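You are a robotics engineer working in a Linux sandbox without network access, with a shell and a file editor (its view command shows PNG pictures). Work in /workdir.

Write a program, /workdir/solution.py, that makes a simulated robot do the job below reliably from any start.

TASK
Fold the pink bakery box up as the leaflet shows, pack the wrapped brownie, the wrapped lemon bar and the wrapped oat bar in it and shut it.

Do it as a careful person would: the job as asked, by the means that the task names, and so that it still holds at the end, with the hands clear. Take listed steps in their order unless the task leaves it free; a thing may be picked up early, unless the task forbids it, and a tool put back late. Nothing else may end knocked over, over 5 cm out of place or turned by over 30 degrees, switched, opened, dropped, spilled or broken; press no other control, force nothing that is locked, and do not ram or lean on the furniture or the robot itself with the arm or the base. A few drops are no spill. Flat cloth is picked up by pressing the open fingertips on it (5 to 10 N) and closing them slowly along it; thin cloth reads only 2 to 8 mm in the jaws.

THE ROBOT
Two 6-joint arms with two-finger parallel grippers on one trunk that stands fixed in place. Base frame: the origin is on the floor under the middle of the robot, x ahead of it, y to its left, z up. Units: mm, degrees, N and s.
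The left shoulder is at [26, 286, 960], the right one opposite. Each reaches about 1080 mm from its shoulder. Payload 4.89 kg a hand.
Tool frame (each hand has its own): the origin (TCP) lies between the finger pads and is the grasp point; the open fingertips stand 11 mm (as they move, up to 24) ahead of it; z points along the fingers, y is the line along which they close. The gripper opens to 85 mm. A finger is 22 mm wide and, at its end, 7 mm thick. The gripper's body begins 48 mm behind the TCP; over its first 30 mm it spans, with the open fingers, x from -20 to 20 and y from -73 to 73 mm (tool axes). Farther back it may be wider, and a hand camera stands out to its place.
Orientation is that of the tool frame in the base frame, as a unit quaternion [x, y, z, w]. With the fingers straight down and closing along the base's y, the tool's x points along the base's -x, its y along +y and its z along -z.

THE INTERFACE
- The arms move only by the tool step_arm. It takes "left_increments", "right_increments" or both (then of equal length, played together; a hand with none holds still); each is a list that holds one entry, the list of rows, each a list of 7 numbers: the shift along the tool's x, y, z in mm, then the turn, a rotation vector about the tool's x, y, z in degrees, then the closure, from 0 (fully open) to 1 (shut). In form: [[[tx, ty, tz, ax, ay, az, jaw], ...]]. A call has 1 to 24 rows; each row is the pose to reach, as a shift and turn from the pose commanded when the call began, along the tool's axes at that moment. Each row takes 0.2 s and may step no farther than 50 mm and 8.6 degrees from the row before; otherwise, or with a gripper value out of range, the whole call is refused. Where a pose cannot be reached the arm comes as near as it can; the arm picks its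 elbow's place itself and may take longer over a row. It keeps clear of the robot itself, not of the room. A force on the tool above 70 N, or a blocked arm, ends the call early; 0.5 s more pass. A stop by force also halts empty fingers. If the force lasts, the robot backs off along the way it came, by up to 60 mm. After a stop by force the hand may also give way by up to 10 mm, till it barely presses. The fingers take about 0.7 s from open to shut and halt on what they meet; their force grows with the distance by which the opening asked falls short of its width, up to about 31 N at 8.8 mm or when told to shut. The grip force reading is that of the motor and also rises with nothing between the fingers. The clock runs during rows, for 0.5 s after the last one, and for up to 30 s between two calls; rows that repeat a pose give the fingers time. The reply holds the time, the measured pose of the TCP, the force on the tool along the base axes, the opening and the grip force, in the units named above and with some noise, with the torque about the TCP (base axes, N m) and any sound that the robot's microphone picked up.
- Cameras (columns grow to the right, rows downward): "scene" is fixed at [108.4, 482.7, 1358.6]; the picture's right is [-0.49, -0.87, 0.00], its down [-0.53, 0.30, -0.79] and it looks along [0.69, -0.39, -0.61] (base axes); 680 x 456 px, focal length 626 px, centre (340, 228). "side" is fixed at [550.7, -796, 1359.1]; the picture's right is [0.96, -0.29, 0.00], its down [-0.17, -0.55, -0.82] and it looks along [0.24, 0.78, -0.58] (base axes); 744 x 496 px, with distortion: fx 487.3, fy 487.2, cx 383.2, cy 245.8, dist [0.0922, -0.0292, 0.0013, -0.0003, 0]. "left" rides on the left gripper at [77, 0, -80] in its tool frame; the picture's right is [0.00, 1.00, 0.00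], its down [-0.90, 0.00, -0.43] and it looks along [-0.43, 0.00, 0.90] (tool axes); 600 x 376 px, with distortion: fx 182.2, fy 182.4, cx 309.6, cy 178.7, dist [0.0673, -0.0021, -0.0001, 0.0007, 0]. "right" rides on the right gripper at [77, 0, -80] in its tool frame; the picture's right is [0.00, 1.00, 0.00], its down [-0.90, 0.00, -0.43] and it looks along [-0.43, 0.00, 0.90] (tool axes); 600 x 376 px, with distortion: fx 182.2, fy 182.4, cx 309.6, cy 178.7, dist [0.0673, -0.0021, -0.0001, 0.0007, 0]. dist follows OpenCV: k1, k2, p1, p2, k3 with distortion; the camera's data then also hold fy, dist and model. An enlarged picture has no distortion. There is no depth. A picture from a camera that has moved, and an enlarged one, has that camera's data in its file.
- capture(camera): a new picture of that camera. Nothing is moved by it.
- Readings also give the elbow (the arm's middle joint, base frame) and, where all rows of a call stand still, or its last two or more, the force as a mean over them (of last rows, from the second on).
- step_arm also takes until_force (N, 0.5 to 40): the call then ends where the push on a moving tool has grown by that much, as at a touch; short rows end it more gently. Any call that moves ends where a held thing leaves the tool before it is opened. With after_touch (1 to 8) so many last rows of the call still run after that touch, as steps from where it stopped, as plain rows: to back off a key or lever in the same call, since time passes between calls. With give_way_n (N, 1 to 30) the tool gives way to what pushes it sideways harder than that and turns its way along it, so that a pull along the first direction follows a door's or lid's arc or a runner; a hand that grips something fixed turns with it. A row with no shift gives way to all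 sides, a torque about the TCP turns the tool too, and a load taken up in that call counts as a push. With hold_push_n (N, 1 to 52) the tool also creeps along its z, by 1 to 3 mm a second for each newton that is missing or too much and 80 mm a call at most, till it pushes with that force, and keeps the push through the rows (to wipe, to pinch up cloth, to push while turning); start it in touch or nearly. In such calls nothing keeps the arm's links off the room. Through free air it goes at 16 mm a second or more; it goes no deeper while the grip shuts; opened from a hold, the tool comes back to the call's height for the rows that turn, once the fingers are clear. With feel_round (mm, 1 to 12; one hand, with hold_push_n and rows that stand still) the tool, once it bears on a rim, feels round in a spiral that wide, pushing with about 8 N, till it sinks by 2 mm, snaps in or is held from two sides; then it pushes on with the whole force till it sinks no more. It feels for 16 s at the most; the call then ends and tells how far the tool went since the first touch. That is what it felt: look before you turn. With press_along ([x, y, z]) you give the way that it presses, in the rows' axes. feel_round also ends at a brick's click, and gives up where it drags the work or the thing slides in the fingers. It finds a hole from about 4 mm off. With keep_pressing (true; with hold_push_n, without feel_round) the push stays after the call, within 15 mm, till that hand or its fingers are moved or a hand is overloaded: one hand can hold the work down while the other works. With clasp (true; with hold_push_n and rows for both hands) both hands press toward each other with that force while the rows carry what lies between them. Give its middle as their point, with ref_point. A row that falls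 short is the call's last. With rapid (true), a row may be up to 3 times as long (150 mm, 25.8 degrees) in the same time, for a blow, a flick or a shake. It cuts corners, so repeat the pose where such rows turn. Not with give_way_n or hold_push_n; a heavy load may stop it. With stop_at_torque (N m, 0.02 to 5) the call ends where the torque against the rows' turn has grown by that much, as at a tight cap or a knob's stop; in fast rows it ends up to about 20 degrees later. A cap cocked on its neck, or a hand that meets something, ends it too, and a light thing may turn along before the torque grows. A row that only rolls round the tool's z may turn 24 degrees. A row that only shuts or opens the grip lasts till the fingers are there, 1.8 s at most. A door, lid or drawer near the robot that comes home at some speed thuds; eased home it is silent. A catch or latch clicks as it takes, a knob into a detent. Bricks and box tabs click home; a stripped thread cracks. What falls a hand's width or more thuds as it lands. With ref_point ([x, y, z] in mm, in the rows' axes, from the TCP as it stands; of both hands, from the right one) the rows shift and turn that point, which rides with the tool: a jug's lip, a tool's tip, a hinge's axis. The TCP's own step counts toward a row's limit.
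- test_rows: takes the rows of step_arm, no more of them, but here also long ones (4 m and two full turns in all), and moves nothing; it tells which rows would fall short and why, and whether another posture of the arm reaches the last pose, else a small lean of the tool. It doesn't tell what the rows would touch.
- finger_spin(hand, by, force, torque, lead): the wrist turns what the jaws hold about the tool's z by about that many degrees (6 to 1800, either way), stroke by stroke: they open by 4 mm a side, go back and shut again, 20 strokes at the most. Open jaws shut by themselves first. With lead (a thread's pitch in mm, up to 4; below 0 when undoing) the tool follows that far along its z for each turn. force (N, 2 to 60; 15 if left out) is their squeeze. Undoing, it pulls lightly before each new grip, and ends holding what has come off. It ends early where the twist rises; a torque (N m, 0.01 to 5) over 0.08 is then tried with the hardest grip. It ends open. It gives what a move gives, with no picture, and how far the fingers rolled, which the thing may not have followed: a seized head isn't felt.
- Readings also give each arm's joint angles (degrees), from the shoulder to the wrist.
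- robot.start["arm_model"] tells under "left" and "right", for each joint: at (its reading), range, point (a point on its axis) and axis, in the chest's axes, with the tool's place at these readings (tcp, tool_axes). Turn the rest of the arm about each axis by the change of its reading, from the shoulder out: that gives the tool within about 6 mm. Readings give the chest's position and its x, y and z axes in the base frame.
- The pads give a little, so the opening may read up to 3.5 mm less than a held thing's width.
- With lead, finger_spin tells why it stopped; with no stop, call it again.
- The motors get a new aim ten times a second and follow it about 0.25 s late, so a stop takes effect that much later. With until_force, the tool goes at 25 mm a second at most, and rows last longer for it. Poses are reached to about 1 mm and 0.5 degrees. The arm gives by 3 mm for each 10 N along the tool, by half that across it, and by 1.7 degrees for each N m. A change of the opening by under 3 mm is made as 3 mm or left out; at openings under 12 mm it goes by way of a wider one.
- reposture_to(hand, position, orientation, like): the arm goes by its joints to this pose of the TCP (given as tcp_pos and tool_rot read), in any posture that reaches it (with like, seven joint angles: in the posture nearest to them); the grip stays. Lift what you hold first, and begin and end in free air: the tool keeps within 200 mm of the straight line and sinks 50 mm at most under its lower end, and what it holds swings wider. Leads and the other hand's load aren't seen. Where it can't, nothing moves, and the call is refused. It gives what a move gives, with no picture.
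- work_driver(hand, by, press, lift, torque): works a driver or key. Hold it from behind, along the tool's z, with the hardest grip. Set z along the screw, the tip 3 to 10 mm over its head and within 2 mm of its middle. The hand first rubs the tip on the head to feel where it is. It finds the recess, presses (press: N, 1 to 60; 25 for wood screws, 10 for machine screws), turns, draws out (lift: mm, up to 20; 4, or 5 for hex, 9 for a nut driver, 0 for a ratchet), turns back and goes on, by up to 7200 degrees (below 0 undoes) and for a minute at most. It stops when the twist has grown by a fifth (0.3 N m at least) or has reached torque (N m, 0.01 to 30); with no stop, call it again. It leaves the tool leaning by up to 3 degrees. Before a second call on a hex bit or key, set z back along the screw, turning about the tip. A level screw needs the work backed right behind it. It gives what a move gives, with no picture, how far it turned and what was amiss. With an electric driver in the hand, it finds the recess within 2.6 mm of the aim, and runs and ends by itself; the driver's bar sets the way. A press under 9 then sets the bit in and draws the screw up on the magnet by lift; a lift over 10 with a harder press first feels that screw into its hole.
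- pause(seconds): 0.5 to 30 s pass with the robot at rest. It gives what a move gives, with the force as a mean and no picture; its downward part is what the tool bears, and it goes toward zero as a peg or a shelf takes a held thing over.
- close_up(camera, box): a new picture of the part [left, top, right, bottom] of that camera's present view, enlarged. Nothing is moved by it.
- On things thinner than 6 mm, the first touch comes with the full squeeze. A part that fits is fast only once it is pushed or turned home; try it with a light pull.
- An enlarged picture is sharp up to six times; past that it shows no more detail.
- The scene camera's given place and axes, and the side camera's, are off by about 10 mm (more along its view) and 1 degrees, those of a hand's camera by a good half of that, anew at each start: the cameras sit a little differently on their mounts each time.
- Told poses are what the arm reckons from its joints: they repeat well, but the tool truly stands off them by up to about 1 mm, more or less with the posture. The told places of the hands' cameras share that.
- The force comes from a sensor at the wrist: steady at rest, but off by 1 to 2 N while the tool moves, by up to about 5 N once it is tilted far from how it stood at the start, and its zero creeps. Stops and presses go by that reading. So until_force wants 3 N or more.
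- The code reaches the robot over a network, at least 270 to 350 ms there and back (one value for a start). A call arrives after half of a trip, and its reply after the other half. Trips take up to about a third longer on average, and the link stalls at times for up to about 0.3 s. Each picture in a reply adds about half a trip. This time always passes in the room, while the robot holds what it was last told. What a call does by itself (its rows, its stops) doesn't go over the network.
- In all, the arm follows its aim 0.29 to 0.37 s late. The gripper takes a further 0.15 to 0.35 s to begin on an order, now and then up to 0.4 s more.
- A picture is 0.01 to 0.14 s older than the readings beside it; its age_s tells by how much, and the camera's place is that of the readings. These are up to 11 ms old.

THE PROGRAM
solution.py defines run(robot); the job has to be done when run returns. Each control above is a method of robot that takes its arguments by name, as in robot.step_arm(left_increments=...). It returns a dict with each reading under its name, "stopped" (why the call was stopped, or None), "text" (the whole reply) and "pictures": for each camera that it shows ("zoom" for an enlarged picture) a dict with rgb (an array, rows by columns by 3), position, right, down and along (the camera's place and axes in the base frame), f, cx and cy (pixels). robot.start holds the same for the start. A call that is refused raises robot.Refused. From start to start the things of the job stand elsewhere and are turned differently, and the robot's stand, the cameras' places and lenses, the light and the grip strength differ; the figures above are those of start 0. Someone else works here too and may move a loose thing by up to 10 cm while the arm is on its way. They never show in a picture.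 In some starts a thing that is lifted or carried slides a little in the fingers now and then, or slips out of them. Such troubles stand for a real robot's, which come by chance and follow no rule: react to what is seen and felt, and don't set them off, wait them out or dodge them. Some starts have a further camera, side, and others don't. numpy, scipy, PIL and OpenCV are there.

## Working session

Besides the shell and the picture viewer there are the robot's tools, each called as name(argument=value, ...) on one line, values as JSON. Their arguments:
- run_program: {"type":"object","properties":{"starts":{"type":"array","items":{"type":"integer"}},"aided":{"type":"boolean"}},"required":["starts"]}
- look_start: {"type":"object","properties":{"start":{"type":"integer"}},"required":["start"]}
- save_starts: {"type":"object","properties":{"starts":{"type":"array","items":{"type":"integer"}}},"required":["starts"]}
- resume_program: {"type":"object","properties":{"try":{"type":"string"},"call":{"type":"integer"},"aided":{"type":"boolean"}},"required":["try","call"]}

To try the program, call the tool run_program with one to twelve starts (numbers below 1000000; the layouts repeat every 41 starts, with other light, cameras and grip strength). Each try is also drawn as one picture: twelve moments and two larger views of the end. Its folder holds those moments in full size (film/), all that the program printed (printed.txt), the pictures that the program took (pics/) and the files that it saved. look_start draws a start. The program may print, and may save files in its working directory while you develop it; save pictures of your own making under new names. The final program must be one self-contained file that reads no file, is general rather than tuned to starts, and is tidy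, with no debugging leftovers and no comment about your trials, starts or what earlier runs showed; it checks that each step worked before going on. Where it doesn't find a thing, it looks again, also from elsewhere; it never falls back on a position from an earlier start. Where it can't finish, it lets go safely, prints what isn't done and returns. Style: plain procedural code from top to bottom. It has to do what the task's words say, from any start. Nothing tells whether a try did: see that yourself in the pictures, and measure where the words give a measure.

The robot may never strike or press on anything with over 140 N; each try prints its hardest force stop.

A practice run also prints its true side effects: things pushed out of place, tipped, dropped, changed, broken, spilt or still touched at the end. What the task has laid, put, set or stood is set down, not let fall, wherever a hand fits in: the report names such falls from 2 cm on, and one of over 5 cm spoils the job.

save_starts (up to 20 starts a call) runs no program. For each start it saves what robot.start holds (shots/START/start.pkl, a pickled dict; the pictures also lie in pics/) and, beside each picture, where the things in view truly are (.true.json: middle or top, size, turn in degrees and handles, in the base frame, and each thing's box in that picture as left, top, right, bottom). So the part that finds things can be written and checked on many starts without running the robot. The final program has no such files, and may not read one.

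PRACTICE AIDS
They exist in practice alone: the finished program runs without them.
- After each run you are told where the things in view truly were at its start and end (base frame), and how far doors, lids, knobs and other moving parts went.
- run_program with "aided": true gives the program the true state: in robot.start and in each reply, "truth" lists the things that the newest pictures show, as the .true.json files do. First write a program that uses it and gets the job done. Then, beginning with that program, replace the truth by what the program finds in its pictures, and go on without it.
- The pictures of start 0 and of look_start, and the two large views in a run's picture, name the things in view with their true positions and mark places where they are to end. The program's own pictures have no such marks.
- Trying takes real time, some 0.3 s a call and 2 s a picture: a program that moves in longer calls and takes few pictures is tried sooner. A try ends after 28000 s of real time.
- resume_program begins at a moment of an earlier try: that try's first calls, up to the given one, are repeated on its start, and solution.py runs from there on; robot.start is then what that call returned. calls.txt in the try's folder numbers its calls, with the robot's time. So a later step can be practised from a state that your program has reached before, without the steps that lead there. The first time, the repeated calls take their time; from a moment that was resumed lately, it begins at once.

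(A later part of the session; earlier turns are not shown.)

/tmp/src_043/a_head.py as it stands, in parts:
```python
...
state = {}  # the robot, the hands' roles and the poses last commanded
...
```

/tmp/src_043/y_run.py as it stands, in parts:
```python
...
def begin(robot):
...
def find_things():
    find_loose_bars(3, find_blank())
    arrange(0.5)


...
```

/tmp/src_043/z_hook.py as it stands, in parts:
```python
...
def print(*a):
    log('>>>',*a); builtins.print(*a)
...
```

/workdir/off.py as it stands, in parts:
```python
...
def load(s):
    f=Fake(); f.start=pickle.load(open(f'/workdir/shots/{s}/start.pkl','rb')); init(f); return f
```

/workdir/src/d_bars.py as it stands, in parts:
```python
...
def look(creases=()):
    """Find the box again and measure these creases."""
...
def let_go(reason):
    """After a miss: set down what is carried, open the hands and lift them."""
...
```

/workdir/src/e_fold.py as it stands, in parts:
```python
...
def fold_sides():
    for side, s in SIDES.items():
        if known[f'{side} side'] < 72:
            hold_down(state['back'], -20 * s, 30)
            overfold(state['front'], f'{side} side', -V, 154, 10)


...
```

```bash
cd /workdir && ls runs/044_start62 runs/044_start62/pics | head -40; cut -c1-220 runs/044_start62/calls.txt | sed -n 40,125p
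```

```text
runs/044_start62:
calls.txt
film
film.png
pics
printed.txt
solution.py

runs/044_start62/pics:
000_left.json
000_left.png
000_right.json
000_right.png
000_scene.json
000_scene.png
000_side.json
000_side.png
002_left.json
002_left.png
003_right.json
003_right.png
006_left.json
006_left.png
008_left.json
008_left.png
011_left.json
011_left.png
014_right.json
014_right.png
016_right.json
016_right.png
019_right.json
019_right.png
030_right.json
030_right.png
090_right.json
090_right.png
116_right.json
116_right.png
148_right.json
40 97.4 s step_arm
41 103.2 s step_arm
42 105.5 s step_arm
43 116.4 s pause
44 119.4 s step_arm
45 122.0 s step_arm
46 123.2 s step_arm
47 124.5 s step_arm
48 125.9 s step_arm
49 127.9 s step_arm
50 129.2 s step_arm
51 131.4 s step_arm
52 134.6 s step_arm
53 135.7 s step_arm
54 138.4 s step_arm
55 139.5 s step_arm
56 142.5 s step_arm
57 145.1 s step_arm
58 150.8 s step_arm
59 152.6 s step_arm
60 154.0 s step_arm
61 155.7 s step_arm
62 161.5 s step_arm
63 163.9 s step_arm
64 174.8 s pause
65 177.7 s step_arm
66 179.1 s step_arm
67 180.4 s step_arm
68 184.3 s step_arm
69 184.7 s capture
70 188.9 s step_arm
71 192.8 s step_arm
72 194.2 s step_arm
73 197.0 s step_arm
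74 199.8 s step_arm
75 202.6 s step_arm
76 203.7 s step_arm
77 205.6 s step_arm
78 207.6 s step_arm
79 213.3 s step_arm
80 215.1 s step_arm
81 216.3 s step_arm
82 218.0 s step_arm
83 223.8 s step_arm
84 226.2 s step_arm
85 237.1 s pause
86 240.0 s step_arm
87 241.4 s step_arm
88 242.7 s step_arm
89 246.7 s step_arm
90 247.9 s step_arm
91 248.2 s capture
92 252.4 s step_arm
93 256.4 s step_arm
94 257.7 s step_arm
95 260.5 s step_arm
96 263.2 s step_arm
97 264.4 s step_arm
98 266.8 s step_arm
99 268.0 s step_arm
100 269.9 s step_arm
101 271.8 s step_arm
102 273.2 s step_arm
103 274.6 s step_arm
104 276.4 s step_arm
105 278.4 s step_arm
106 279.7 s step_arm
107 281.1 s step_arm
108 282.9 s step_arm
109 284.8 s step_arm
110 286.2 s step_arm
111 287.3 s step_arm
112 289.3 s step_arm
113 291.9 s step_arm
114 293.2 s step_arm
115 295.6 s step_arm
116 297.1 s step_arm
117 299.7 s step_arm
118 303.5 s step_arm
119 303.8 s capture
120 306.2 s step_arm
121 308.2 s step_arm
```

```bash
cd /workdir && sed -n 860,1316p solution.py
```

```text
def let_go(reason):
    """After a miss: set down what is carried, open the hands and lift them."""
    print(f'{reason}.')
    carrier, state['carrying'] = state['carrying'], None
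    state['pressing'].clear()
    if carrier:
        with suppress(Missed):
            move({carrier: [shifted(state[carrier], Z * (TABLE + 26 - state[carrier][0][2]))]},
                 mm=3, until_force=3.5)
    for hand in HANDS:
        state[hand] = place, tool, gap = measured(hand)
        rise = Z * np.clip(TABLE + 220 - place[2], 0, 70)
        with suppress(Missed):
            move({hand: [(None, None, max(gap, 46))] * 4 + [(place + rise, tool, None)]}, mm=20)
        state[hand] = measured(hand)


# ---------------------------------------------------------------- folding

def arc(hinge, out, radius, angle):
    """A point on the outer face of a panel that is raised by this angle."""
    cos, sin, _ = bearing(angle)
    return hinge + (out * cos + Z * sin) * radius + (out * sin - Z * cos) * 1.5


def behind(hinge, out, length, angle, overlap=10):
    """Where a fingertip must be for its pad to push a raised panel on."""
    if angle < 84:
        tip = arc(hinge, out, length, angle) + lean(out, 6) * overlap
    else:
        tip = arc(hinge, out, length - overlap, angle)
    return np.maximum(tip, (-np.inf, -np.inf, 2.5))


def pad_pose(tip, out, camera_side, gap=45):
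    """The outer finger's tip at this point, its pad facing the crease."""
    return pose(tip, lean(out, 6), camera_side, gap, -out)


def pry(hand, hinge, out, length, camera_side, load=6, end=50):
    """Feel for a flat panel's edge, press a pad on it and lift it, so that it stays ajar."""
    at = lambda tip: pad_pose(tip, out, camera_side)
    edge = hinge + out * length - 1.5 * Z
    travel({hand: at(edge + 8 * out + 8 * Z)})
    move({hand: [at(edge + 8 * out - 4.5 * Z)]}, mm=1.5, until_force=3.5)
    table = tip_of(hand)[2]
    if table > 4.2:
        raise Missed('a finger came down on the card')
    for sink in (2.9, 3.6, 4.3, 5):
        floor = (table - sink) * Z
        move({hand: [at(edge + 8 * out + floor)]}, mm=6)
        if move({hand: [at(edge - 9 * out + floor)]}, mm=1.2, until_force=7):
            felt = hinge + (table - 2.4) * Z + out * ((tip_of(hand) - edge) @ out + 22.5)
            path = [at(arc(felt, out, length - load, a)) for a in np.arange(0, end + 1, 2.5)]
            move({hand: path[:1] * 3}, mm=2.5)
            if force_on(hand) @ out > 5.5 and tip_of(hand)[2] < table + 1.3:
                move({hand: path + [at(arc(felt, out, length + 10, end))]}, mm=2.5)
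                return
        move({hand: [at(edge + 8 * out + floor + 3 * Z), at(edge + 8 * out + 6 * Z)]}, mm=8)
    raise Missed("the card's edge was not felt")


def push_up(hand, name, camera_side, end):
    """Get a pad behind a panel and push it to this angle.  Gives the pad's pose for any angle."""
    hinge, out = PANELS[name]['crease'], PANELS[name]['out']
    length = ((PANELS[name]['rim'] - hinge) @ out).max()

    def at(angle, away=0, gap=None):
        return pad_pose(behind(hinge, out, length, angle) + out * away, out, camera_side,
                        gap or np.interp(angle, (60, 110), (45, 25)))

    if known[name] < 13:
        pry(hand, hinge, out, length, camera_side)
        move({hand: [shifted(at(18, 16), 45 * Z)]}, mm=20)
    else:
        travel({hand: shifted(at(18, 16), 45 * Z)})
    move({hand: [at(18, 16), at(18, 10)]}, mm=15)
    angles = [*np.arange(20, end - 10, 5), *np.arange(end - 10, end + 1, 2)]
    move({hand: [at(angle) for angle in angles]}, mm=12)
    return at


def overfold(hand, name, camera_side, end, seconds):
    """Push a panel well past upright and hold it, so that it springs back to about upright."""
    at = push_up(hand, name, camera_side, end)
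    known[name] = 82
    pause(seconds)
    clear = at(85, 20, 50)
    move({hand: [at(angle) for angle in np.arange(end, 85, -12)]
          + [clear, shifted(clear, 55 * Z)]}, mm=20)


def fold_sides():
    for side, s in SIDES.items():
        if known[f'{side} side'] < 72:
            hold_down(state['back'], -20 * s, 30)
            overfold(state['front'], f'{side} side', -V, 154, 10)


def twist_ear(hand, name):
    """Take an ear between the fingers like a fork and twist it in about its crease."""
    hinge, out = PANELS[name]['crease'] + 31.5 * Z, PANELS[name]['out']
    s = np.sign(hinge[0])

    def at(angle, gap, shift=0):
        cos, sin, _ = bearing(angle)
        along = out * cos - s * U * sin
        return pose(hinge + 45 * along + shift, -Z, s * along, gap)

    travel({hand: at(0, 45, 9 * s * U)})
    move({hand: [at(0, 7, 9 * s * U)] * 4 + [at(a, 7) for a in np.linspace(0, 150, 21)]}, mm=7)
    pause(4)
    move({hand: [at(a, 7) for a in np.linspace(150, 90, 9)] + [at(90, 0)] * 4})
    if gap_of(hand) < 1.2:
        raise Missed(f'the {name} was not between the fingers')
    known[name] = 87
    move({hand: [at(90, 24)] * 4 + [at(90, 24, 70 * Z)]}, mm=20)


def fold_ears():
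    for end, holder, v in (('front', state['back'], 45), ('back', state['front'], -115)):
        ears = [f'{side} {end} ear' for side in SIDES if not known[f'{side} {end} ear']]
        if ears:
            hold_down(holder, 0, v)
        for name in ears:
            twist_ear(other(holder), name)


def raise_front_wall(hand):
    """Lift the front's three panels together, to break their creases."""
    hinge = PANELS['front wall']['crease']
    if known['front wall'] + known['wall top'] < 13:
        pry(hand, vec(0, -142, 1.5), -V, 54, -U, load=4, end=55)
    else:
        travel({hand: pad_pose(vec(0, -210, 75), -V, -U)})
    at = lambda angle, away=0: pad_pose(
        np.maximum(arc(hinge, -V, 105, angle) + lean(-V, 6) * 16 - away * V, (-999, -999, 3)),
        -V, -U)
    move({hand: [shifted(at(10, 16), 70 * Z), at(10, 16)]}, mm=20)
    move({hand: [at(angle) for angle in np.arange(10, 96, 5)]})
    move({hand: [at(angle) for angle in np.arange(90, 34, -8)]
          + [at(35, 15), shifted(at(35, 15), 70 * Z)]}, mm=20)


def roll_front_wall(hand):
    """Stand the wall up with the inner finger's back, then roll the inner wall over and down."""
    hinge = PANELS['front wall']['crease']
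    at = lambda tip, gap: pose(tip, -Z, -U, gap, -V)
    path = [arc(hinge, -V, 109.4, angle) - 14 * Z - 9 * V for angle in np.arange(35, 91, 5)]
    travel({hand: at(path[0] - 8 * V, 56)}, TABLE + 130)
    path = [at(tip, 56) for tip in path]
    for angle in np.arange(5, 181, 5):
        (cos, sin, _), (half_cos, half_sin, _) = bearing(angle), bearing(angle / 2)
        v = -86.6 + 6.7 * half_sin + 38 * sin - 1.5 * cos - 6 * max(0, cos)
        z = 54.5 + 6.7 * half_cos + 38 * cos + 1.5 * sin
        gap = v + 89 + np.interp(angle, (90, 125), (12, 0)) if angle > 90 else 56
        path.append(at(vec(0, v, z), gap))
    move({hand: path})


def flatten_front_wall(hand):
    """Pinch the rolled wall flat; draw the inner wall up while its tabs catch on the floor."""
    at = lambda z, gap: pose((0, -83.3, z), -Z, -U, gap)
    for _ in range(7):
        move({hand: [at(19, 0)] * 6}, mm=5)
        if gap_of(hand) < 10.8:
            return
        if gap_of(hand) > 30:
            break
        move({hand: [at(29, 0)] * 3}, mm=2)
        move({hand: [at(29, gap_of(hand) + 4)] * 3 + [at(19, gap_of(hand) + 4)]}, mm=3)
    raise Missed('the inner wall did not come flat')


def lock_front_wall(front, back):
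    """Keep the wall pinched and press its top down, till its two tabs click into the base."""
    astride = lambda gap, z=18: pose((-35, -83.3, z), lean(-U, 25), -U, gap)
    on_top = lambda z: pose((48, -82, z), lean(V, 10), V, 0)
    move({front: [(None, None, 15)] * 4 + [astride(15)]}, mm=5, deg=4)
    travel({back: on_top(70)})
    for force in (42, 48, 48, 48):
        move({front: [astride(0)] * 7})
        if not move({back: [on_top(48)]}, mm=2, until_force=5):
            raise Missed('the front wall is not up')
        press({back: [STILL] * 10}, force, keep_pressing=True)
        move({front: [astride(0, 11)] * 3}, mm=1.5)
        move({front: [astride(17, 14)] * 7})
        release([back])
        if state['clicks'] >= 2:
            break
        move({front: [astride(15)] * 4, back: [on_top(70)]})
    move({front: [astride(28)] * 3 + [shifted(astride(28), -70 * astride(28)[1][:, 2])]}, mm=20)


def fold_front():
    front, back = state['front'], state['back']
    hold_down(back, 0, 20)
    if known['front wall'] < 75:
        raise_front_wall(front)
        roll_front_wall(front)
    else:
        travel({front: pose((0, -78, 70), -Z, -U, 45)})
        move({front: [pose((0, -78, 19), -Z, -U, 45)]}, mm=5)
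    flatten_front_wall(front)
    known.update(dict.fromkeys(('front wall', 'wall top', 'inner wall'), 90))
    lock_front_wall(front, back)
    known.update(dict.fromkeys(('near side', 'far side'), 89))


def on_flap(lift, angle, gap, away=0, inward=0):
    """The fingers round the flap, with the lid lifted and the flap folded by these angles."""
    hinge, flap = PANELS['back wall']['crease'], PANELS['flap']['crease']
    folded = turn(U, lift + angle)
    tip = hinge + turn(U, lift) @ (flap - hinge) + folded @ (0, 22 + away, inward)
    return pose(tip, -folded @ V, -U, gap)


def take_flap(pushed, angle):
    """Push the flap up and pinch it at this angle; the other hand then holds the base down."""
    front, back = state['front'], state['back']
    hold_down(front, 0, 185)
    push_up(back, 'flap', -U, pushed)
    move({back: [on_flap(0, angle, gap, inward=gap / 2 - 3)
                 for gap in np.linspace(state[back][2], 8, 5)] + [on_flap(0, angle, 0)] * 5}, mm=5)
    known['flap'] = 0.55 * pushed
    if gap_of(back) < 1.2:
        raise Missed('the flap was not between the fingers')
    pin(front, 0, 0)


def stand_back_wall():
    """Stand the back wall up with the lid, then lay both back to get at the lid's flaps."""
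    back = state['back']
    take_flap(55, 55)
    path = [on_flap(lift, 55 - lift / 2, 0) for lift in np.arange(1, 89, 3)]
    move({back: path})
    state['stood'] = gap_of(back) > 1.2
    move({back: path[::-1]})
    pause(6)
    move({back: [on_flap(4, 45, 0), on_flap(8, 38, 0)] + [on_flap(8, 38, 30)] * 4
          + [on_flap(8, 38, 30, 50)]}, mm=20)
    known['back wall'] = 10


def fold_wings():
    wings = [f'{side} wing' for side in SIDES if known[f'{side} wing'] < 75]
    hold_down(state['front'], 0, 185)
    for name in wings:
        overfold(state['back'], name, V, 164, 8)


def fold_flap():
    """Fold the flap, then lift the lid by it.  The flap stays springy, to hold the lid shut."""
    back = state['back']
    take_flap(105, 90)
    with suppress(Missed):  # the last few degrees may lie too near the other arm
        move({back: [on_flap(lift, 90 - 0.6 * lift, 0) for lift in np.arange(3, 79, 3)]})
    pause(2)
    move({back: [on_flap(lift, min(50, 90 - 0.6 * lift), 0) for lift in np.arange(74, 29, -4)]
          + [on_flap(30, 50, 60)] * 5 + [on_flap(30, 50, 60, 50)]}, mm=20)
    known['back wall'] = 25


# ---------------------------------------------------------------- packing and shutting

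def floor_cover():
    """Look into the box: how many bars' worth of its floor is covered in each of the LANES."""
    pic = look(['back wall'])
    u, v = np.meshgrid(LANES, np.arange(-76, 81, 2))
    points = to_world(np.dstack([u, v, np.full(u.shape, 20)]))
    return (sample(pic['pink'], project(pic, points)) < 0).sum(0) / 1000


def pack_bar(u):
    """Carry a bar round the lid and the front, over the far side, and lay it down at this u."""
    bar = min(state['bars'], key=lambda bar: np.linalg.norm(bar[:2] - box_place()[:2]))
    hand, grip = pick_up(bar)
    state['bars'] = [b for b in state['bars'] if b is not bar]
    travel({other(hand): aside(other(hand), 470)})
    v = to_box(grip[0])[1]
    way = [within_reach(hand, to_world((160, np.clip(v, *span), 0)), 880)
           for span in ((-170, 390), (-50, 80))]
    goal = pose((u, 0, 8), -Z, own(hand), 40)[:2] + (grip[2],)
    carry(hand, goal, way)
    set_down(hand, goal, 45)


def spread_bars():
    """Open the fingers between the two packed bars, to make room for the third."""
    at = lambda z, gap: pose((0, 0, z), -Z, -V, gap)
    hand = state['front']
    travel({hand: at(32, 0)})
    if move({hand: [at(9, 0)]}, mm=3, until_force=3.5):
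        raise Missed('there is no gap between the packed bars')
    move({hand: [at(9, gap) for gap in np.linspace(7, 44, 9)] + [at(9, 44)] * 3
          + [at(9, 36)] * 3 + [at(80, 36)]}, mm=25)


def nudge_box(shift):
    """Take the box by its front wall and slide it a little."""
    hand = state['front']
    at = lambda z, gap: pose((0, -83.3, z), -Z, -U, gap)
    travel({state['back']: aside(state['back'], 470), hand: at(70, 34)})
    if move({hand: [at(36, 34)]}, mm=4, until_force=5):
        raise Missed('a finger came down on the front wall')
    move({hand: [at(36, 0)] * 6 + [shifted(at(36, 0), box_frame()[1] @ shift)] * 2}, mm=8)
    move({hand: [(None, None, 34)] * 4 + [shifted(state[hand], 60 * Z)[:2] + (34,)]}, mm=20)
    known['x'], known['y'], _ = to_world(shift)
    look(['back wall'])


def find_fallen_bar(count):
    """Find the bars on the table again, and move the box away from one that lies against it."""
    try:
        find_loose_bars(count)
    except Stuck:
        nudge_box(-50 * U)
        find_loose_bars(count)
    for bar in state['bars']:
        spot = to_box(vec(*bar[:2], TABLE))
        gap = np.clip(spot, (-93, -88, 0), (93, 300, 0)) - spot
        if 0 < np.linalg.norm(gap) < 58:
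            nudge_box(unit(gap) * (70 - np.linalg.norm(gap)))


def pack():
    cover, loose = np.zeros(len(LANES)), 3
    for _ in range(8):
        before = cover.sum()
        in_lane = lambda u: cover[np.abs(LANES - u) <= (21 if u else 7)].sum()
        u = min((-33, 33, 0), key=lambda u: max(0.05, in_lane(u)))
        try:
            if u == 0 and in_lane(0) < 0.05:
                spread_bars()
            pack_bar(u)
        except Missed as reason:
            let_go(reason)
        cover = floor_cover()
        if cover.sum() < before + 0.3:
            find_fallen_bar(loose)
        elif (loose := loose - 1) == 0:
            return
    raise Stuck('a bar could not be laid in the box')


def shut_lid():
    """The back hand brings the lid up and over; the front hand guides the flap in."""
    front, back = state['front'], state['back']
    hinge, top = PANELS['back wall']['crease'], vec(0, 86.6, 54.5)

    def push(hinge, radius, angle, clearance, tilt, gap):
        tip = arc(hinge, V, radius, angle) + arc(0, V, 0, angle) / 1.5 * clearance
        return pose(tip, lean(V, tilt), -U, gap, V)

    def raising(angle):
        return push(hinge, np.interp(angle, (45, 90), (193, 135)), angle, 5, 45, 0)

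    def closing(angle):
        v = arc(top, V, 80, 90 + angle)[1]
        room = min(1, (88.3 + np.interp(angle, (45, 62), (8, 0)) - v) / 85)
        return push(top, 80, 90 + angle, np.interp(angle, (0, 45), (4, -0.5)),
                    min(45, np.degrees(np.arccos(room))), 85)

    guiding = lean(-V, 12)
    guide = lambda tip: pose(tip, guiding, -V, 0)
    flap = top + turn(U, 90 + 65) @ (163.1 * V)
    sweep = [guide(arc(flap, V, 44.3, 155 + angle) + 14 * guiding - 11 * turn(U, 12) @ V)
             for angle in np.arange(40, 101, 5)]

    hold_down(front, 0, -87, z=51, tilt=40, force=25)
    start = max(6, known['back wall'] - 10)
    travel({back: pose(arc(hinge, V, 250, start), lean(V, 45), -U, 0)})
    move({back: [raising(angle) for angle in np.arange(start, 90, 6)] + [raising(90)]
          + [closing(0)] * 3 + [closing(angle) for angle in np.arange(5, 56, 5)]}, mm=15)
    known.update({'back wall': 90, 'lid': 50})
    release([front])
    waiting = shifted(sweep[0], -25 * box_frame()[1] @ V)
    move({front: [shifted(state[front], -40 * box_frame()[1] @ V), waiting]})
    move({back: [closing(angle) for angle in np.arange(58, 71, 3)]})
    move({front: sweep + [guide((0, -84, 62)), guide((0, -84, 55.5))]}, mm=6)
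    move({back: [closing(angle) for angle in np.arange(71, 83.1, 1.5)]})
    move({front: [guide((0, -92, 66)), guide((0, -110, 90))]}, mm=10)
    move({back: [closing(angle) for angle in np.arange(84, 93.1, 1.5)]})
    known.update({'lid': 90, 'flap': 90})
    on_lid = lambda z: pose((0, -52, z), lean(-V, 20), -V, 0)
    move({front: [on_lid(90), on_lid(72)]}, mm=15)
    move({front: [on_lid(55)]}, mm=2)
    pause(10)
    move({hand: [shifted(state[hand], 6 * Z)] for hand in HANDS}, mm=2)
    move({hand: [shifted(state[hand], 70 * Z)] for hand in HANDS}, mm=20)


# ---------------------------------------------------------------- the job

def begin(robot):
    state.update(robot=robot, readings=dict(robot.start), mirror=1, clicks=0, slips=0,
                 carrying=None, pressing=set(), stood=False)
    known.update(dict.fromkeys([*PANELS, *mount('left'), *mount('right')], 0.0))
    known.update(zip(PLACE, work_place()))
    for hand in HANDS:
        state[hand] = None, None, gap_of(hand)
        state[hand] = measured(hand)


def fold(step, creases, done):
    """Repeat a step until a look at the named creases shows that it is done."""
    for _ in range(3):
        if not known['lid'] and known['flap'] < 35:
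            arrange(1)
        try:
            step()
        except Missed as reason:
            let_go(reason)
        look(creases)
        if done():
            return
    raise Stuck('three tries failed')


def stand(least, *names):
    return lambda: all(known[name] >= least for name in names)


def find_things():
    find_loose_bars(3, find_blank())
    arrange(0.5)


def run(robot):
    sides, wings = ['near side', 'far side'], ['near wing', 'far wing']
    ears = [name for name in PANELS if name.endswith('ear')]
    steps = [
        ('find the things and make room', find_things),
        ('fold the sides', fold, fold_sides, sides, stand(72, *sides)),
        ('fold the ears', fold, fold_ears, [], stand(60, *ears)),
        ('lock the front wall', fold, fold_front, ['front wall'],
         lambda: state['clicks'] >= 2 and known['front wall'] >= 80),
        ('stand the back wall up', fold, stand_back_wall, ['back wall', 'flap'],
         lambda: state['stood']),
        ('fold the wings', fold, fold_wings, ['back wall', *wings], stand(75, *wings)),
        ('fold the flap', fold, fold_flap, ['back wall', 'flap'],
         lambda: known['back wall'] >= 12 and known['flap'] >= 35),
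        ('pack the bars', pack),
        ('shut the lid', fold, shut_lid, ['lid'], stand(84, 'lid')),
    ]
    begin(robot)
    for index, (_, action, *arguments) in enumerate(steps):
        try:
            action(*arguments)
        except (Stuck, Missed, robot.Refused) as reason:
            let_go(reason)
            print('Not done:', ', '.join(step[0] for step in steps[index:]))
            return
    print('The box is folded, packed and shut.')
```

```bash
cd /workdir && ls runs/044_start62/pics/*.png runs/044_start78/pics/*.png | tail -32; cat runs/044_start62/printed.txt; cat runs/044_start78/printed.txt; cat src/z_hook.py; cat mk.sh; cat mont.py
```

```text
runs/044_start62/pics/000_left.png
runs/044_start62/pics/000_right.png
runs/044_start62/pics/000_scene.png
runs/044_start62/pics/000_side.png
runs/044_start62/pics/002_left.png
runs/044_start62/pics/003_right.png
runs/044_start62/pics/006_left.png
runs/044_start62/pics/008_left.png
runs/044_start62/pics/011_left.png
runs/044_start62/pics/014_right.png
runs/044_start62/pics/016_right.png
runs/044_start62/pics/019_right.png
runs/044_start62/pics/030_right.png
runs/044_start62/pics/090_right.png
runs/044_start62/pics/116_right.png
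runs/044_start62/pics/148_right.png
runs/044_start78/pics/000_left.png
runs/044_start78/pics/000_right.png
runs/044_start78/pics/000_scene.png
runs/044_start78/pics/000_side.png
runs/044_start78/pics/002_left.png
runs/044_start78/pics/003_right.png
runs/044_start78/pics/006_left.png
runs/044_start78/pics/008_left.png
runs/044_start78/pics/011_left.png
runs/044_start78/pics/013_right.png
runs/044_start78/pics/016_right.png
runs/044_start78/pics/019_right.png
runs/044_start78/pics/030_left.png
runs/044_start78/pics/083_left.png
runs/044_start78/pics/109_left.png
runs/044_start78/pics/133_left.png
the card's edge was not felt.
three tries failed.
Not done: fold the sides, fold the ears, lock the front wall, stand the back wall up, fold the wings, fold the flap, pack the bars, shut the lid
three tries failed.
Not done: fold the sides, fold the ears, lock the front wall, stand the back wall up, fold the wings, fold the flap, pack the bars, shut the lid


# ================================================================ DEV HOOK
from PIL import Image
import pickle
TR={}; TOLD={}
import builtins
def log(*a):
    with open('log.txt','a') as f: builtins.print(*a,file=f)
def print(*a):
    log('>>>',*a); builtins.print(*a)
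def _truth(r):
    for t in r.get('truth') or []: TR[t['name'].replace('pink bakery box ','')]=dict(t,t=r.get('time'))
def _angles():
    o={k:t['now'] for k,t in TR.items() if 'now' in t and abs(t['now']-TOLD.get(k,0))>1.2}
    TOLD.update(o)
    return ' '.join(''.join(w[0] for w in k.split()).upper()+f'={v:.0f}' for k,v in o.items())
def _extra(r):
    s=' | '.join(l for l in r['text'].split('\n') if not l.startswith(('time','left_','right_','chest','left joints','right joints')))
    return s.replace('the force on the tool changed by as much as was asked','touch').replace('the held thing left the tool; the commanded pose is now the measured one','LEFT')[:state.get('w',60)]
import sys
def _where():
    f=sys._getframe(2); n=[]
    while f and len(n)<4: n.append(f.f_code.co_name); f=f.f_back
    return [x for x in n if x not in ('move','_move','press','<genexpr>')][:2]
_note,_move,_capture,_fit,_pause=note,move,capture,fit_box,pause
def note(r):
    _truth(r); state['last']=r; return _note(r)
def _rep(hs,w,goal=None):
    r=state['last']; s=f"[{state['robot']._n} {r['time']:.0f}s {w[0]}]"
    for h in hs:
        s+=f" {h[0].upper()}{np.round(tip_of(h),1).tolist()}".replace(', ',',')
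        if goal and goal[h][-1][0] is not None:
            e=measured(h)[0]-goal[h][-1][0]
            if np.abs(e).max()>2: s+=f" e={np.round(e@box_frame()[1]).astype(int).tolist()}".replace(', ',',')
        s+=f" F={np.round(force_on(h),1).tolist()} g={gap_of(h)}/{r.get(h+'_grasp_force')}".replace(', ',',')
    log(s,_extra(r),_angles())
def move(paths,*a,**k):
    w=_where()
    try: return _move(paths,*a,**k)
    finally:
        if 'last' in state and (w[0] not in ('travel','release','hold_down') or state['last']['stopped'] and 'left the' not in state['last']['text'] or 'reach' in state['last']['text'] or 'hold_push_n' in k): _rep(paths,w,paths)
def pause(s):
    _pause(s); _rep(HANDS,['pause'])
NP=[0]
def capture(hand):
    r=state['robot'].capture(camera=hand); _truth(r); NP[0]+=1
    p=r['pictures'][hand]; pickle.dump((p,hand,dict(known),state['mirror'],r.get('truth'),_where()),open(f'c{NP[0]:02d}.pkl','wb'))
    return dict(classify(p,hand),n=NP[0])
def true_place():
    b=TR.get('pink bakery box')
    if not b: return None
    c=vec(*b['centre']); a=known['heading']+wrap(b['yaw']+90-known['heading'],180)
    return vec(c[0],c[1],a)
def fit_box(pics,names):
    q=_fit(pics,names); t=true_place()
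    cr={n:round(known[n]) for n in names if n in PANELS}
    log(f"fit#{[p['n'] for p in pics]} q={q:.2f} {np.round(box_place(),1).tolist()} err={None if t is None else np.round(box_place()-t,1).tolist()}",cr or '',np.round([known[n] for n in names if ' shift ' in n or ' turn ' in n],1).tolist() or '',_angles())
    p=pics[-1]; im=cv2.resize(p['rgb'],None,fx=2,fy=2,interpolation=cv2.INTER_CUBIC)
    for o in box_outlines(p): cv2.polylines(im,[np.round((o*2+.5)*8).astype(np.int32)],True,(0,255,0),1,cv2.LINE_AA,3)
    Image.fromarray(im).save(f"f{p['n']:02d}.jpg",quality=85)
    return q
_find=find_bars
def find_bars(pic,*a):
    bars=_find(pic,*a); T=[np.r_[t['centre'][:2],t['yaw']] for n,t in TR.items() if n.startswith('wrapped')]
    o=''
    for b in bars:
        o+=f' {np.round(b).astype(int).tolist()}'
        if T:
            e=min(T,key=lambda t:np.hypot(*(t-b)[:2])); o+=f"e({b[0]-e[0]:.0f},{b[1]-e[1]:.0f},{wrap(b[2]-e[2],180):.0f})"
    log(f"bars#{pic['n']}",o); return bars
def snap(name,at=(0,0,30),size=400,cam='side'):
    rb=state['robot']; c=state.setdefault('cams',{}).get(cam) or rb.start.get('pictures',{}).get(cam)
    if c is None: c=rb.capture(camera=cam)['pictures'][cam]
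    state['cams'][cam]=c
    d=to_world(at)-c['position']; z=d@c['along']
    u=c['cx']+c['f']*(d@c['right'])/z; v=c['cy']+c['f']*(d@c['down'])/z; w=size/2*c['f']/z
    H,W=c['rgb'].shape[:2]
    try: r=rb.close_up(camera=cam,box=[int(max(0,u-w)),int(max(0,v-w*.67)),int(min(W,u+w)),int(min(H,v+w*.67))])
    except Exception as e: log('snap',e); return
    _truth(r); NP[0]+=1; Image.fromarray(r['pictures']['zoom']['rgb']).save(f"s{NP[0]:02d}_{name}.png"); log('snap',name,_angles())
def true_bars():
    log('true bars',{n.split()[1]:(np.round(to_box(t['centre'])).tolist(),round(wrap(t['yaw']-known['heading'],180)),t.get('tilt')) for n,t in TR.items() if n.startswith('wrapped')})
_sc=search_crease
def search_crease(pic,name):
    _sc(pic,name)
    if _where()[0]=='stand_back_wall': log('crease',name,known[name])
def _wrapstage(name):
    f=globals()[name]
    def g(*a,**k):
        log(f"=== {name} at call {state['robot']._n} t={state['readings']['time']:.0f}")
        pickle.dump((dict(known),{k:v for k,v in state.items() if k not in('robot','survey','last','readings','cams')}),open(f"st{state['robot']._n}.pkl",'wb'))
        try: return f(*a,**k)
        finally:
            try: snap(name,(0,60,30),560,'side' if 'side' in state['robot'].start.get('pictures',{}) else 'scene')
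            except Exception as e: log('snap failed',e)
    globals()[name]=g
for _n in 'fold_sides fold_ears fold_front stand_back_wall fold_wings fold_flap pack shut_lid'.split(): _wrapstage(_n)
_holds=holds_bar
def holds_bar(*a):
    r=_holds(*a); log('holds',r); true_bars(); return r
#!/bin/bash
# mk.sh dev : main + hook + dev/r.py ; mk.sh hook : main + hook ; mk.sh : main only
cd /workdir
case "$1" in
dev) cat src/[a-y]_*.py src/z_hook.py dev/r.py > solution.py;;
hook) cat src/[a-y]_*.py src/z_hook.py > solution.py;;
*) cat src/[a-y]_*.py > solution.py;;
esac
python3 -m py_compile solution.py
import sys
from PIL import Image, ImageDraw
def mont(files,out,cols=2,scale=1.0):
    ims=[Image.open(f).convert('RGB') for f in files]
    if scale!=1: ims=[m.resize((int(m.width*scale),int(m.height*scale)),Image.LANCZOS) for m in ims]
    W=max(m.width for m in ims);H=max(m.height for m in ims)
    rows=(len(ims)+cols-1)//cols
    o=Image.new('RGB',(W*cols,H*rows))
    for i,m in enumerate(ims):
        d=ImageDraw.Draw(m); t=files[i].split('/')[-1]; d.rectangle([0,0,7*len(t),12],fill=(0,0,0)); d.text((2,0),t,fill=(255,255,0))
        o.paste(m,((i%cols)*W,(i//cols)*H))
    o.save(out)
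if __name__=='__main__':
    mont(sys.argv[4:],sys.argv[1],int(sys.argv[2]),float(sys.argv[3]))
```

```bash
cd /workdir && python3 mont.py /tmp/m.png 2 1.0 runs/044_start62/pics/030_right.png runs/044_start62/pics/002_left.png runs/044_start78/pics/030_left.png runs/044_start78/pics/003_right.png runs/044_start40/pics/002_left.png runs/044_start60/pics/002_left.png; cat runs/044_start62/pics/030_right.json | head -c 900; echo; sed -n 28,68p runs/044_start78/calls.txt | tr '\n' ';'
```

```text
{"position": [641.5, -53.3, 1080.2], "right": [-0.0021, 1.0, -0.0055], "down": [0.9008, 0.0043, 0.4344], "along": [0.4344, -0.004, -0.9007], "f": 182.2, "cx": 309.6, "cy": 178.7, "fy": 182.4, "dist": [0.0673, -0.0021, -0.0001, 0.0007, 0], "model": "radial", "age_s": 0.022}
28 72.8 s step_arm;29 75.4 s step_arm;30 76.6 s step_arm;31 78.4 s step_arm;32 80.5 s step_arm;33 86.3 s step_arm;34 88.1 s step_arm;35 89.4 s step_arm;36 91.2 s step_arm;37 97.0 s step_arm;38 99.5 s step_arm;39 110.3 s pause;40 113.5 s step_arm;41 116.1 s step_arm;42 117.4 s step_arm;43 118.9 s step_arm;44 121.0 s step_arm;45 122.4 s step_arm;46 124.6 s step_arm;47 127.9 s step_arm;48 130.7 s step_arm;49 131.9 s step_arm;50 135.0 s step_arm;51 137.0 s step_arm;52 142.9 s step_arm;53 144.8 s step_arm;54 146.2 s step_arm;55 148.1 s step_arm;56 153.9 s step_arm;57 156.3 s step_arm;58 167.1 s pause;59 170.1 s step_arm;60 171.4 s step_arm;61 172.8 s step_arm;62 176.6 s step_arm;63 176.9 s capture;64 182.1 s step_arm;65 186.2 s step_arm;66 187.6 s step_arm;67 189.8 s step_arm;68 192.7 s step_arm;
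```

View /tmp/m.png

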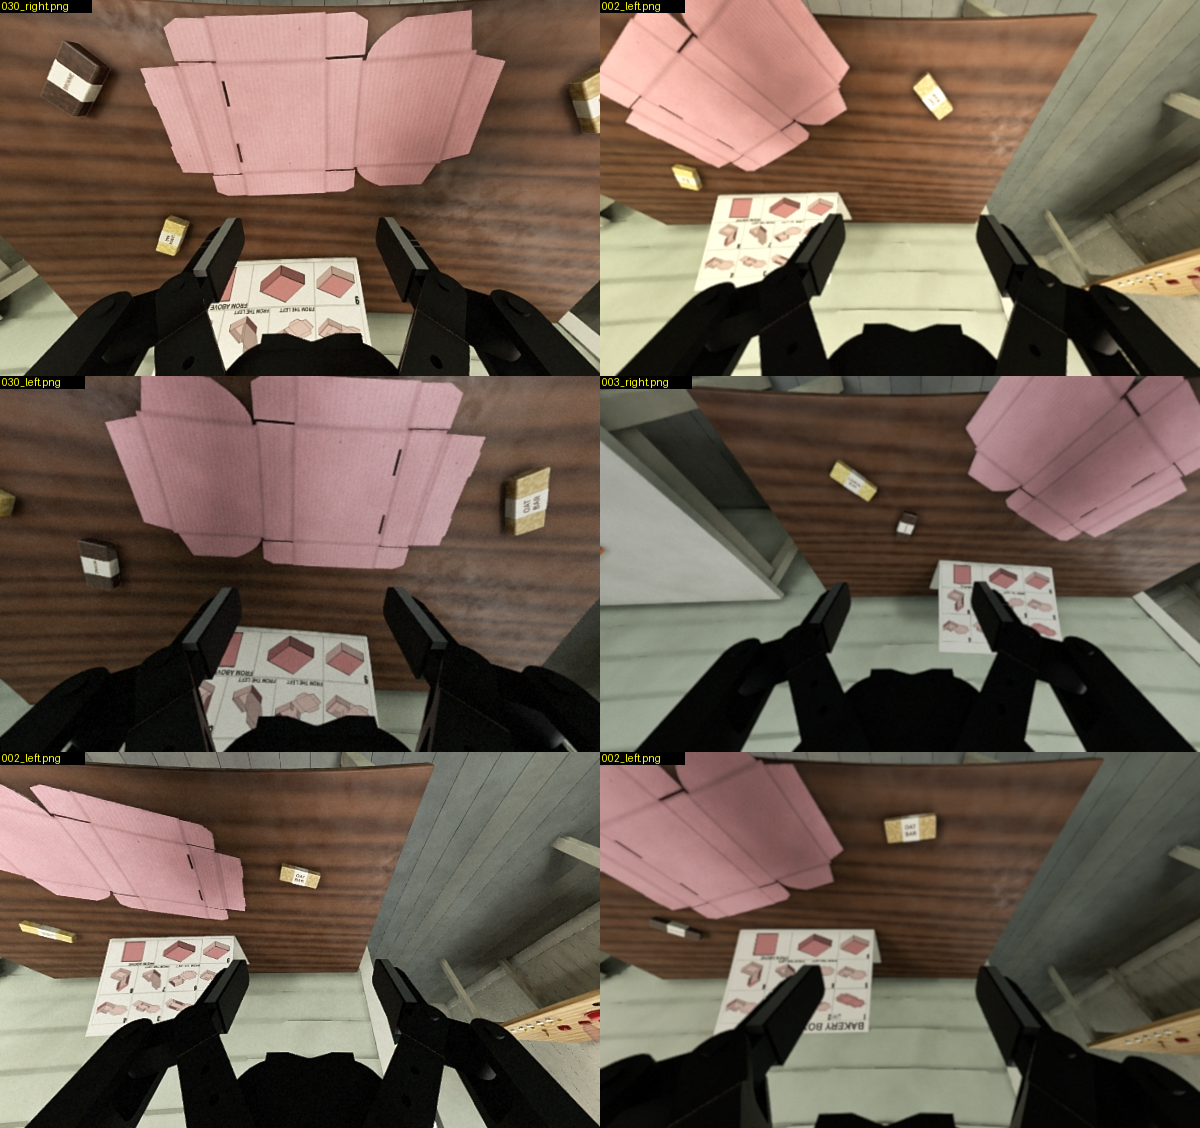

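```bash
cd /workdir && cat mkr.py; cat dev/r.py | head -30; cat > dev/r.py <<'EOF'

def run(robot):
    begin(robot); state['w']=90
    find_things()
    for i in range(1):
        try: fold_sides()
        except Missed as e: let_go(e)
        look(['near side','far side'])
EOF
./mk.sh dev; python3 - <<'EOF'
import glob,pickle,json
for f in sorted(glob.glob('/workdir/shots/*/pics/000_scene.true.json'))[:1]:
    print(json.load(open(f))[:1] if isinstance(json.load(open(f)),list) else list(json.load(open(f)).keys()))
EOF
```

```text
# mkr.py try call 'code'  -> dev/r.py
import pickle,sys,numpy as np
tr,call,code=sys.argv[1:4]
k,s=pickle.load(open(f'runs/{tr}/st{call}.pkl','rb'))
st=pickle.load(open('shots/3/start.pkl','rb'))
body='\n'.join('    '+l for l in code.split('\n'))
open('dev/r.py','w').write(f'''
def run(robot):
    robot.start.setdefault('arm_model',{st['arm_model']!r})
    begin(robot); _truth(robot.start)
    k,s=pickle.loads({pickle.dumps((k,s))!r})
    known.update(k); state.update(s)
{body}
''')

def run(robot):
    robot.start.setdefault('arm_model',{'left': {'at': [15.69, 10.29, 0.0, 102.42, 112.57, 89.91, 15.94], 'range': [[-170.0, 170.0], [-95.0, 112.0], [0.0, 0.0], [2.0, 164.0], [-66.0, 273.0], [-170.0, 170.0], [-175.0, 175.0]], 'point': [[60.0, 420.0, 0.0], [22.7, 287.1, 0.0], [22.7, 287.1, 0.0], [131.2, 392.7, 418.2], [479.3, 294.9, 266.8], [445.0, 172.7, 266.8], [541.0, 145.5, 166.6]], 'axis': [[0.0, 0.0, -1.0], [0.2705, 0.9627, 0.0], [0.0, 0.0, 0.0], [0.2705, 0.9627, 0.0], [-0.2705, -0.9627, 0.0], [0.9627, -0.2705, -0.0024], [0.0027, 0.0009, 1.0]], 'slides': [False, False, False, False, False, False, False], 'tcp': [540.6, 145.4, 24.6], 'tool_axes': [[-1.0, -0.0044, 0.0027], [-0.0044, 1.0, -0.0009], [-0.0027, -0.0009, -1.0]]}, 'right': {'at': [-12.39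, 18.15, 0.0, 89.15, 107.3, 90.0, -12.4], 'range': [[-170.0, 170.0], [-95.0, 112.0], [0.0, 0.0], [2.0, 164.0], [-66.0, 273.0], [-170.0, 170.0], [-175.0, 175.0]], 'point': [[60.0, -420.0, 0.0], [89.6, -285.2, 0.0], [89.6, -285.2, 0.0], [190.8, -441.6, 403.8], [556.4, -521.9, 287.2], [583.6, -397.9, 287.2], [681.3, -419.3, 187.2]], 'axis': [[0.0, 0.0, 1.0], [0.2146, 0.9767, 0.0], [0.0, 0.0, 0.0], [0.2146, 0.9767, 0.0], [-0.2146, -0.9767, 0.0], [-0.9767, 0.2146, 0.0], [0.0, 0.0, -1.0]], 'slides': [False, False, False, False, False, False, False], 'tcp': [681.3, -419.3, 45.2], 'tool_axes': [[-1.0, -0.0001, 0.0], [-0.0001, 1.0, 0.0], [0.0, 0.0, -1.0]]}})
    begin(robot); _truth(robot.start)
    k,s=pickle.loads(b'\x80\x04\x95\x02\x06\x00\x00\x00\x00\x00\x00}\x94(\x8c\x04base\x94G\x00\x00\x00\x00\x00\x00\x00\x00\x8c\nfront wall\x94G\x00\x00\x00\x00\x00\x00\x00\x00\x8c\x08wall top\x94G\x00\x00\x00\x00\x00\x00\x00\x00\x8c\ninner wall\x94G\x00\x00\x00\x00\x00\x00\x00\x00\x8c\tback wall\x94G\x00\x00\x00\x00\x00\x00\x00\x00\x8c\x03lid\x94G\x00\x00\x00\x00\x00\x00\x00\x00\x8c\x04flap\x94G\x00\x00\x00\x00\x00\x00\x00\x00\x8c\tnear side\x94\x8c\x16numpy._core.multiarray\x94\x8c\x06scalar\x94\x93\x94\x8c\x05numpy\x94\x8c\x05dtype\x94\x93\x94\x8c\x02f8\x94\x89\x88\x87\x94R\x94(K\x03\x8c\x01<\x94NNNJ\xff\xff\xff\xffJ\xff\xff\xff\xffK\x00t\x94bC\x08\xb0CT"S\xfdU@\x94\x86\x94R\x94\x8c\tnear wing\x94G\x00\x00\x00\x00\x00\x00\x00\x00\x8c\x0enear front ear\x94KW\x8c\rnear back ear\x94KW\x8c\x08far side\x94h\x0bh\x11C\x08\x8b3\xd1\xe0A\xe6T@\x94\x86\x94R\x94\x8c\x08far wing\x94G\x00\x00\x00\x00\x00\x00\x00\x00\x8c\rfar front ear\x94KW\x8c\x0cfar back ear\x94KW\x8c\x0cleft shift x\x94h\x0bh\x11C\x08\x14U5\xe9@\x12\x0c\xc0\x94\x86\x94R\x94\x8c\x0cleft shift y\x94h\x0bh\x11C\x08\xd8\x83\x04\xb3\xf5=\x12@\x94\x86\x94R\x94\x8c\x0cleft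 shift z\x94h\x0bh\x11C\x08\xce\x14XHN\xf4\xd0\xbf\x94\x86\x94R\x94\x8c\x0bleft turn x\x94h\x0bh\x11C\x08b\xf9\x9e\xe6\xa9\x08\xe8?\x94\x86\x94R\x94\x8c\x0bleft turn y\x94h\x0bh\x11C\x08\xf2\x1c:\xd6\xe3$\xcc\xbf\x94\x86\x94R\x94\x8c\x0bleft turn z\x94h\x0bh\x11C\x08\xb4O\x993\xf6m\xef\xbf\x94\x86\x94R\x94\x8c\rright shift x\x94h\x0bh\x11C\x08a\x03\xe6\xc3B8\xdf\xbf\x94\x86\x94R\x94\x8c\rright shift y\x94h\x0bh\x11C\x08\x14\xaf\x08\x96\xb2\xaa\xe8\xbf\x94\x86\x94R\x94\x8c\rright shift z\x94h\x0bh\x11C\x08\x9c\x01\x84S\xab\xe9\x14\xc0\x94\x86\x94R\x94\x8c\x0cright turn x\x94h\x0bh\x11C\x08\'\x00\xd3\x04\x1d\x17\xbb?\x94\x86\x94R\x94\x8c\x0cright turn y\x94h\x0bh\x11C\x08\x81\xd9h\xd1\x99\xe0\xd6?\x94\x86\x94R\x94\x8c\x0cright turn z\x94h\x0bh\x11C\x08\xec\xaa`\xe8\xe6\xb6\xe0\xbf\x94\x86\x94R\x94\x8c\x01x\x94h\x0bh\x11C\x08\xaa\x87~\x8e\xe4\x1d\x86@\x94\x86\x94R\x94\x8c\x01y\x94h\x0bh\x11C\x08|\x96\x8c\xba\x95\xd2[\xc0\x94\x86\x94R\x94\x8c\x07heading\x94h\x0bh\x11C\x08H;a\xbc4\xcfV@\x94\x86\x94R\x94u}\x94(\x8c\x06mirror\x94K\x01\x8c\x06clicks\x94K\x00\x8c\x08carrying\x94N\x8c\x08pressing\x94\x8f\x94\x8c\x05stood\x94\x89\x8c\x04left\x94h\t\x8c\x0c_reconstruct\x94\x93\x94h\x0c\x8c\x07ndarray\x94\x93\x94K\x00\x85\x94C\x01b\x94\x87\x94R\x94(K\x01K\x03\x85\x94h\x0e\x8c\x02f8\x94\x89\x88\x87\x94R\x94(K\x03h\x12NNNJ\xff\xff\xff\xffJ\xff\xff\xff\xffK\x00t\x94b\x89C\x18\x00\x00\x00\x00\x00\xa0\x84@\xd8|\xd8\x0fSsv@\x96\x1eo1|b\x8e@\x94t\x94bhfhhK\x00\x85\x94hj\x87\x94R\x94(K\x01K\x03K\x03\x86\x94hp\x89CH\x10pE3\xabE\x9a\xbc\xe5\xff\xff\xff\xff\xff\xef?\xa8\xc9\xf8\xa3\x8c\x8fE<\xe8\xff\xff\xff\xff\xff\xef?\npE3\xabE\x9a\xbce\xd4\xf2O\x82\xa7\x80\xbce\xd4\xf2O\x82\xa7\x80<\x02\xca\xf8\xa3\x8c\x8fE\xbc\xca\xff\xff\xff\xff\xff\xef\xbf\x94t\x94bK-\x87\x94\x8c\x05right\x94hfhhK\x00\x85\x94hj\x87\x94R\x94(K\x01K\x03\x85\x94hp\x89C\x18\x0ee\xa8\x82\xc6\xad\x86@p88\xb4\xc5gN\xc0\x00?\xbf\x9fRJ\x8f@\x94t\x94bhfhhK\x00\x85\x94hj\x87\x94R\x94(K\x01K\x03K\x03\x86\x94hp\x89CH\xfe\xff\xff\xff\xff\xff\xef\xbf\xfc\x97\xedF\xe8\x07\x83\xbc\x00\x85__\xa0\xecd<\xf6\x97\xedF\xe8\x07\x83<\x01\x00\x00\x00\x00\x00\xf0?]J;\x8b2\xdbi\xbc\x01\x85__\xa0\xecd<^J;\x8b2\xdbi<\xff\xff\xff\xff\xff\xff\xef\xbf\x94t\x94bKU\x87\x94\x8c\x04back\x94hd\x8c\x05front\x94h{\x8c\x04bars\x94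]\x94(hfhhK\x00\x85\x94hj\x87\x94R\x94(K\x01K\x03\x85\x94hp\x89C\x18\x00\x00\x00\x00\x00\xb8\x85@\x00\x00\x00\x00\x00\xe0u@\x00\x00\x00\x00\x00\x00^@\x94t\x94bhfhhK\x00\x85\x94hj\x87\x94R\x94(K\x01K\x03\x85\x94hp\x89C\x18\x00\x00\x00\x00\x000\x86@\x00\x00\x00\x00\x00\x80~\xc0\x00\x00\x00\x00\x00\x00N@\x94t\x94bhfhhK\x00\x85\x94hj\x87\x94R\x94(K\x01K\x03\x85\x94hp\x89C\x18\x00\x00\x00\x00\x00\x10\x8e@\x00\x00\x00\x00\x00 v\xc0\x00\x00\x00\x00\x00\xc0a@\x94t\x94beu\x86\x94.')
    known.update(k); state.update(s)
    state.update(slips=0,locked=False)
    fold_front(); look(['front wall']); log(state['locked'])
['time_s', 'things']
```

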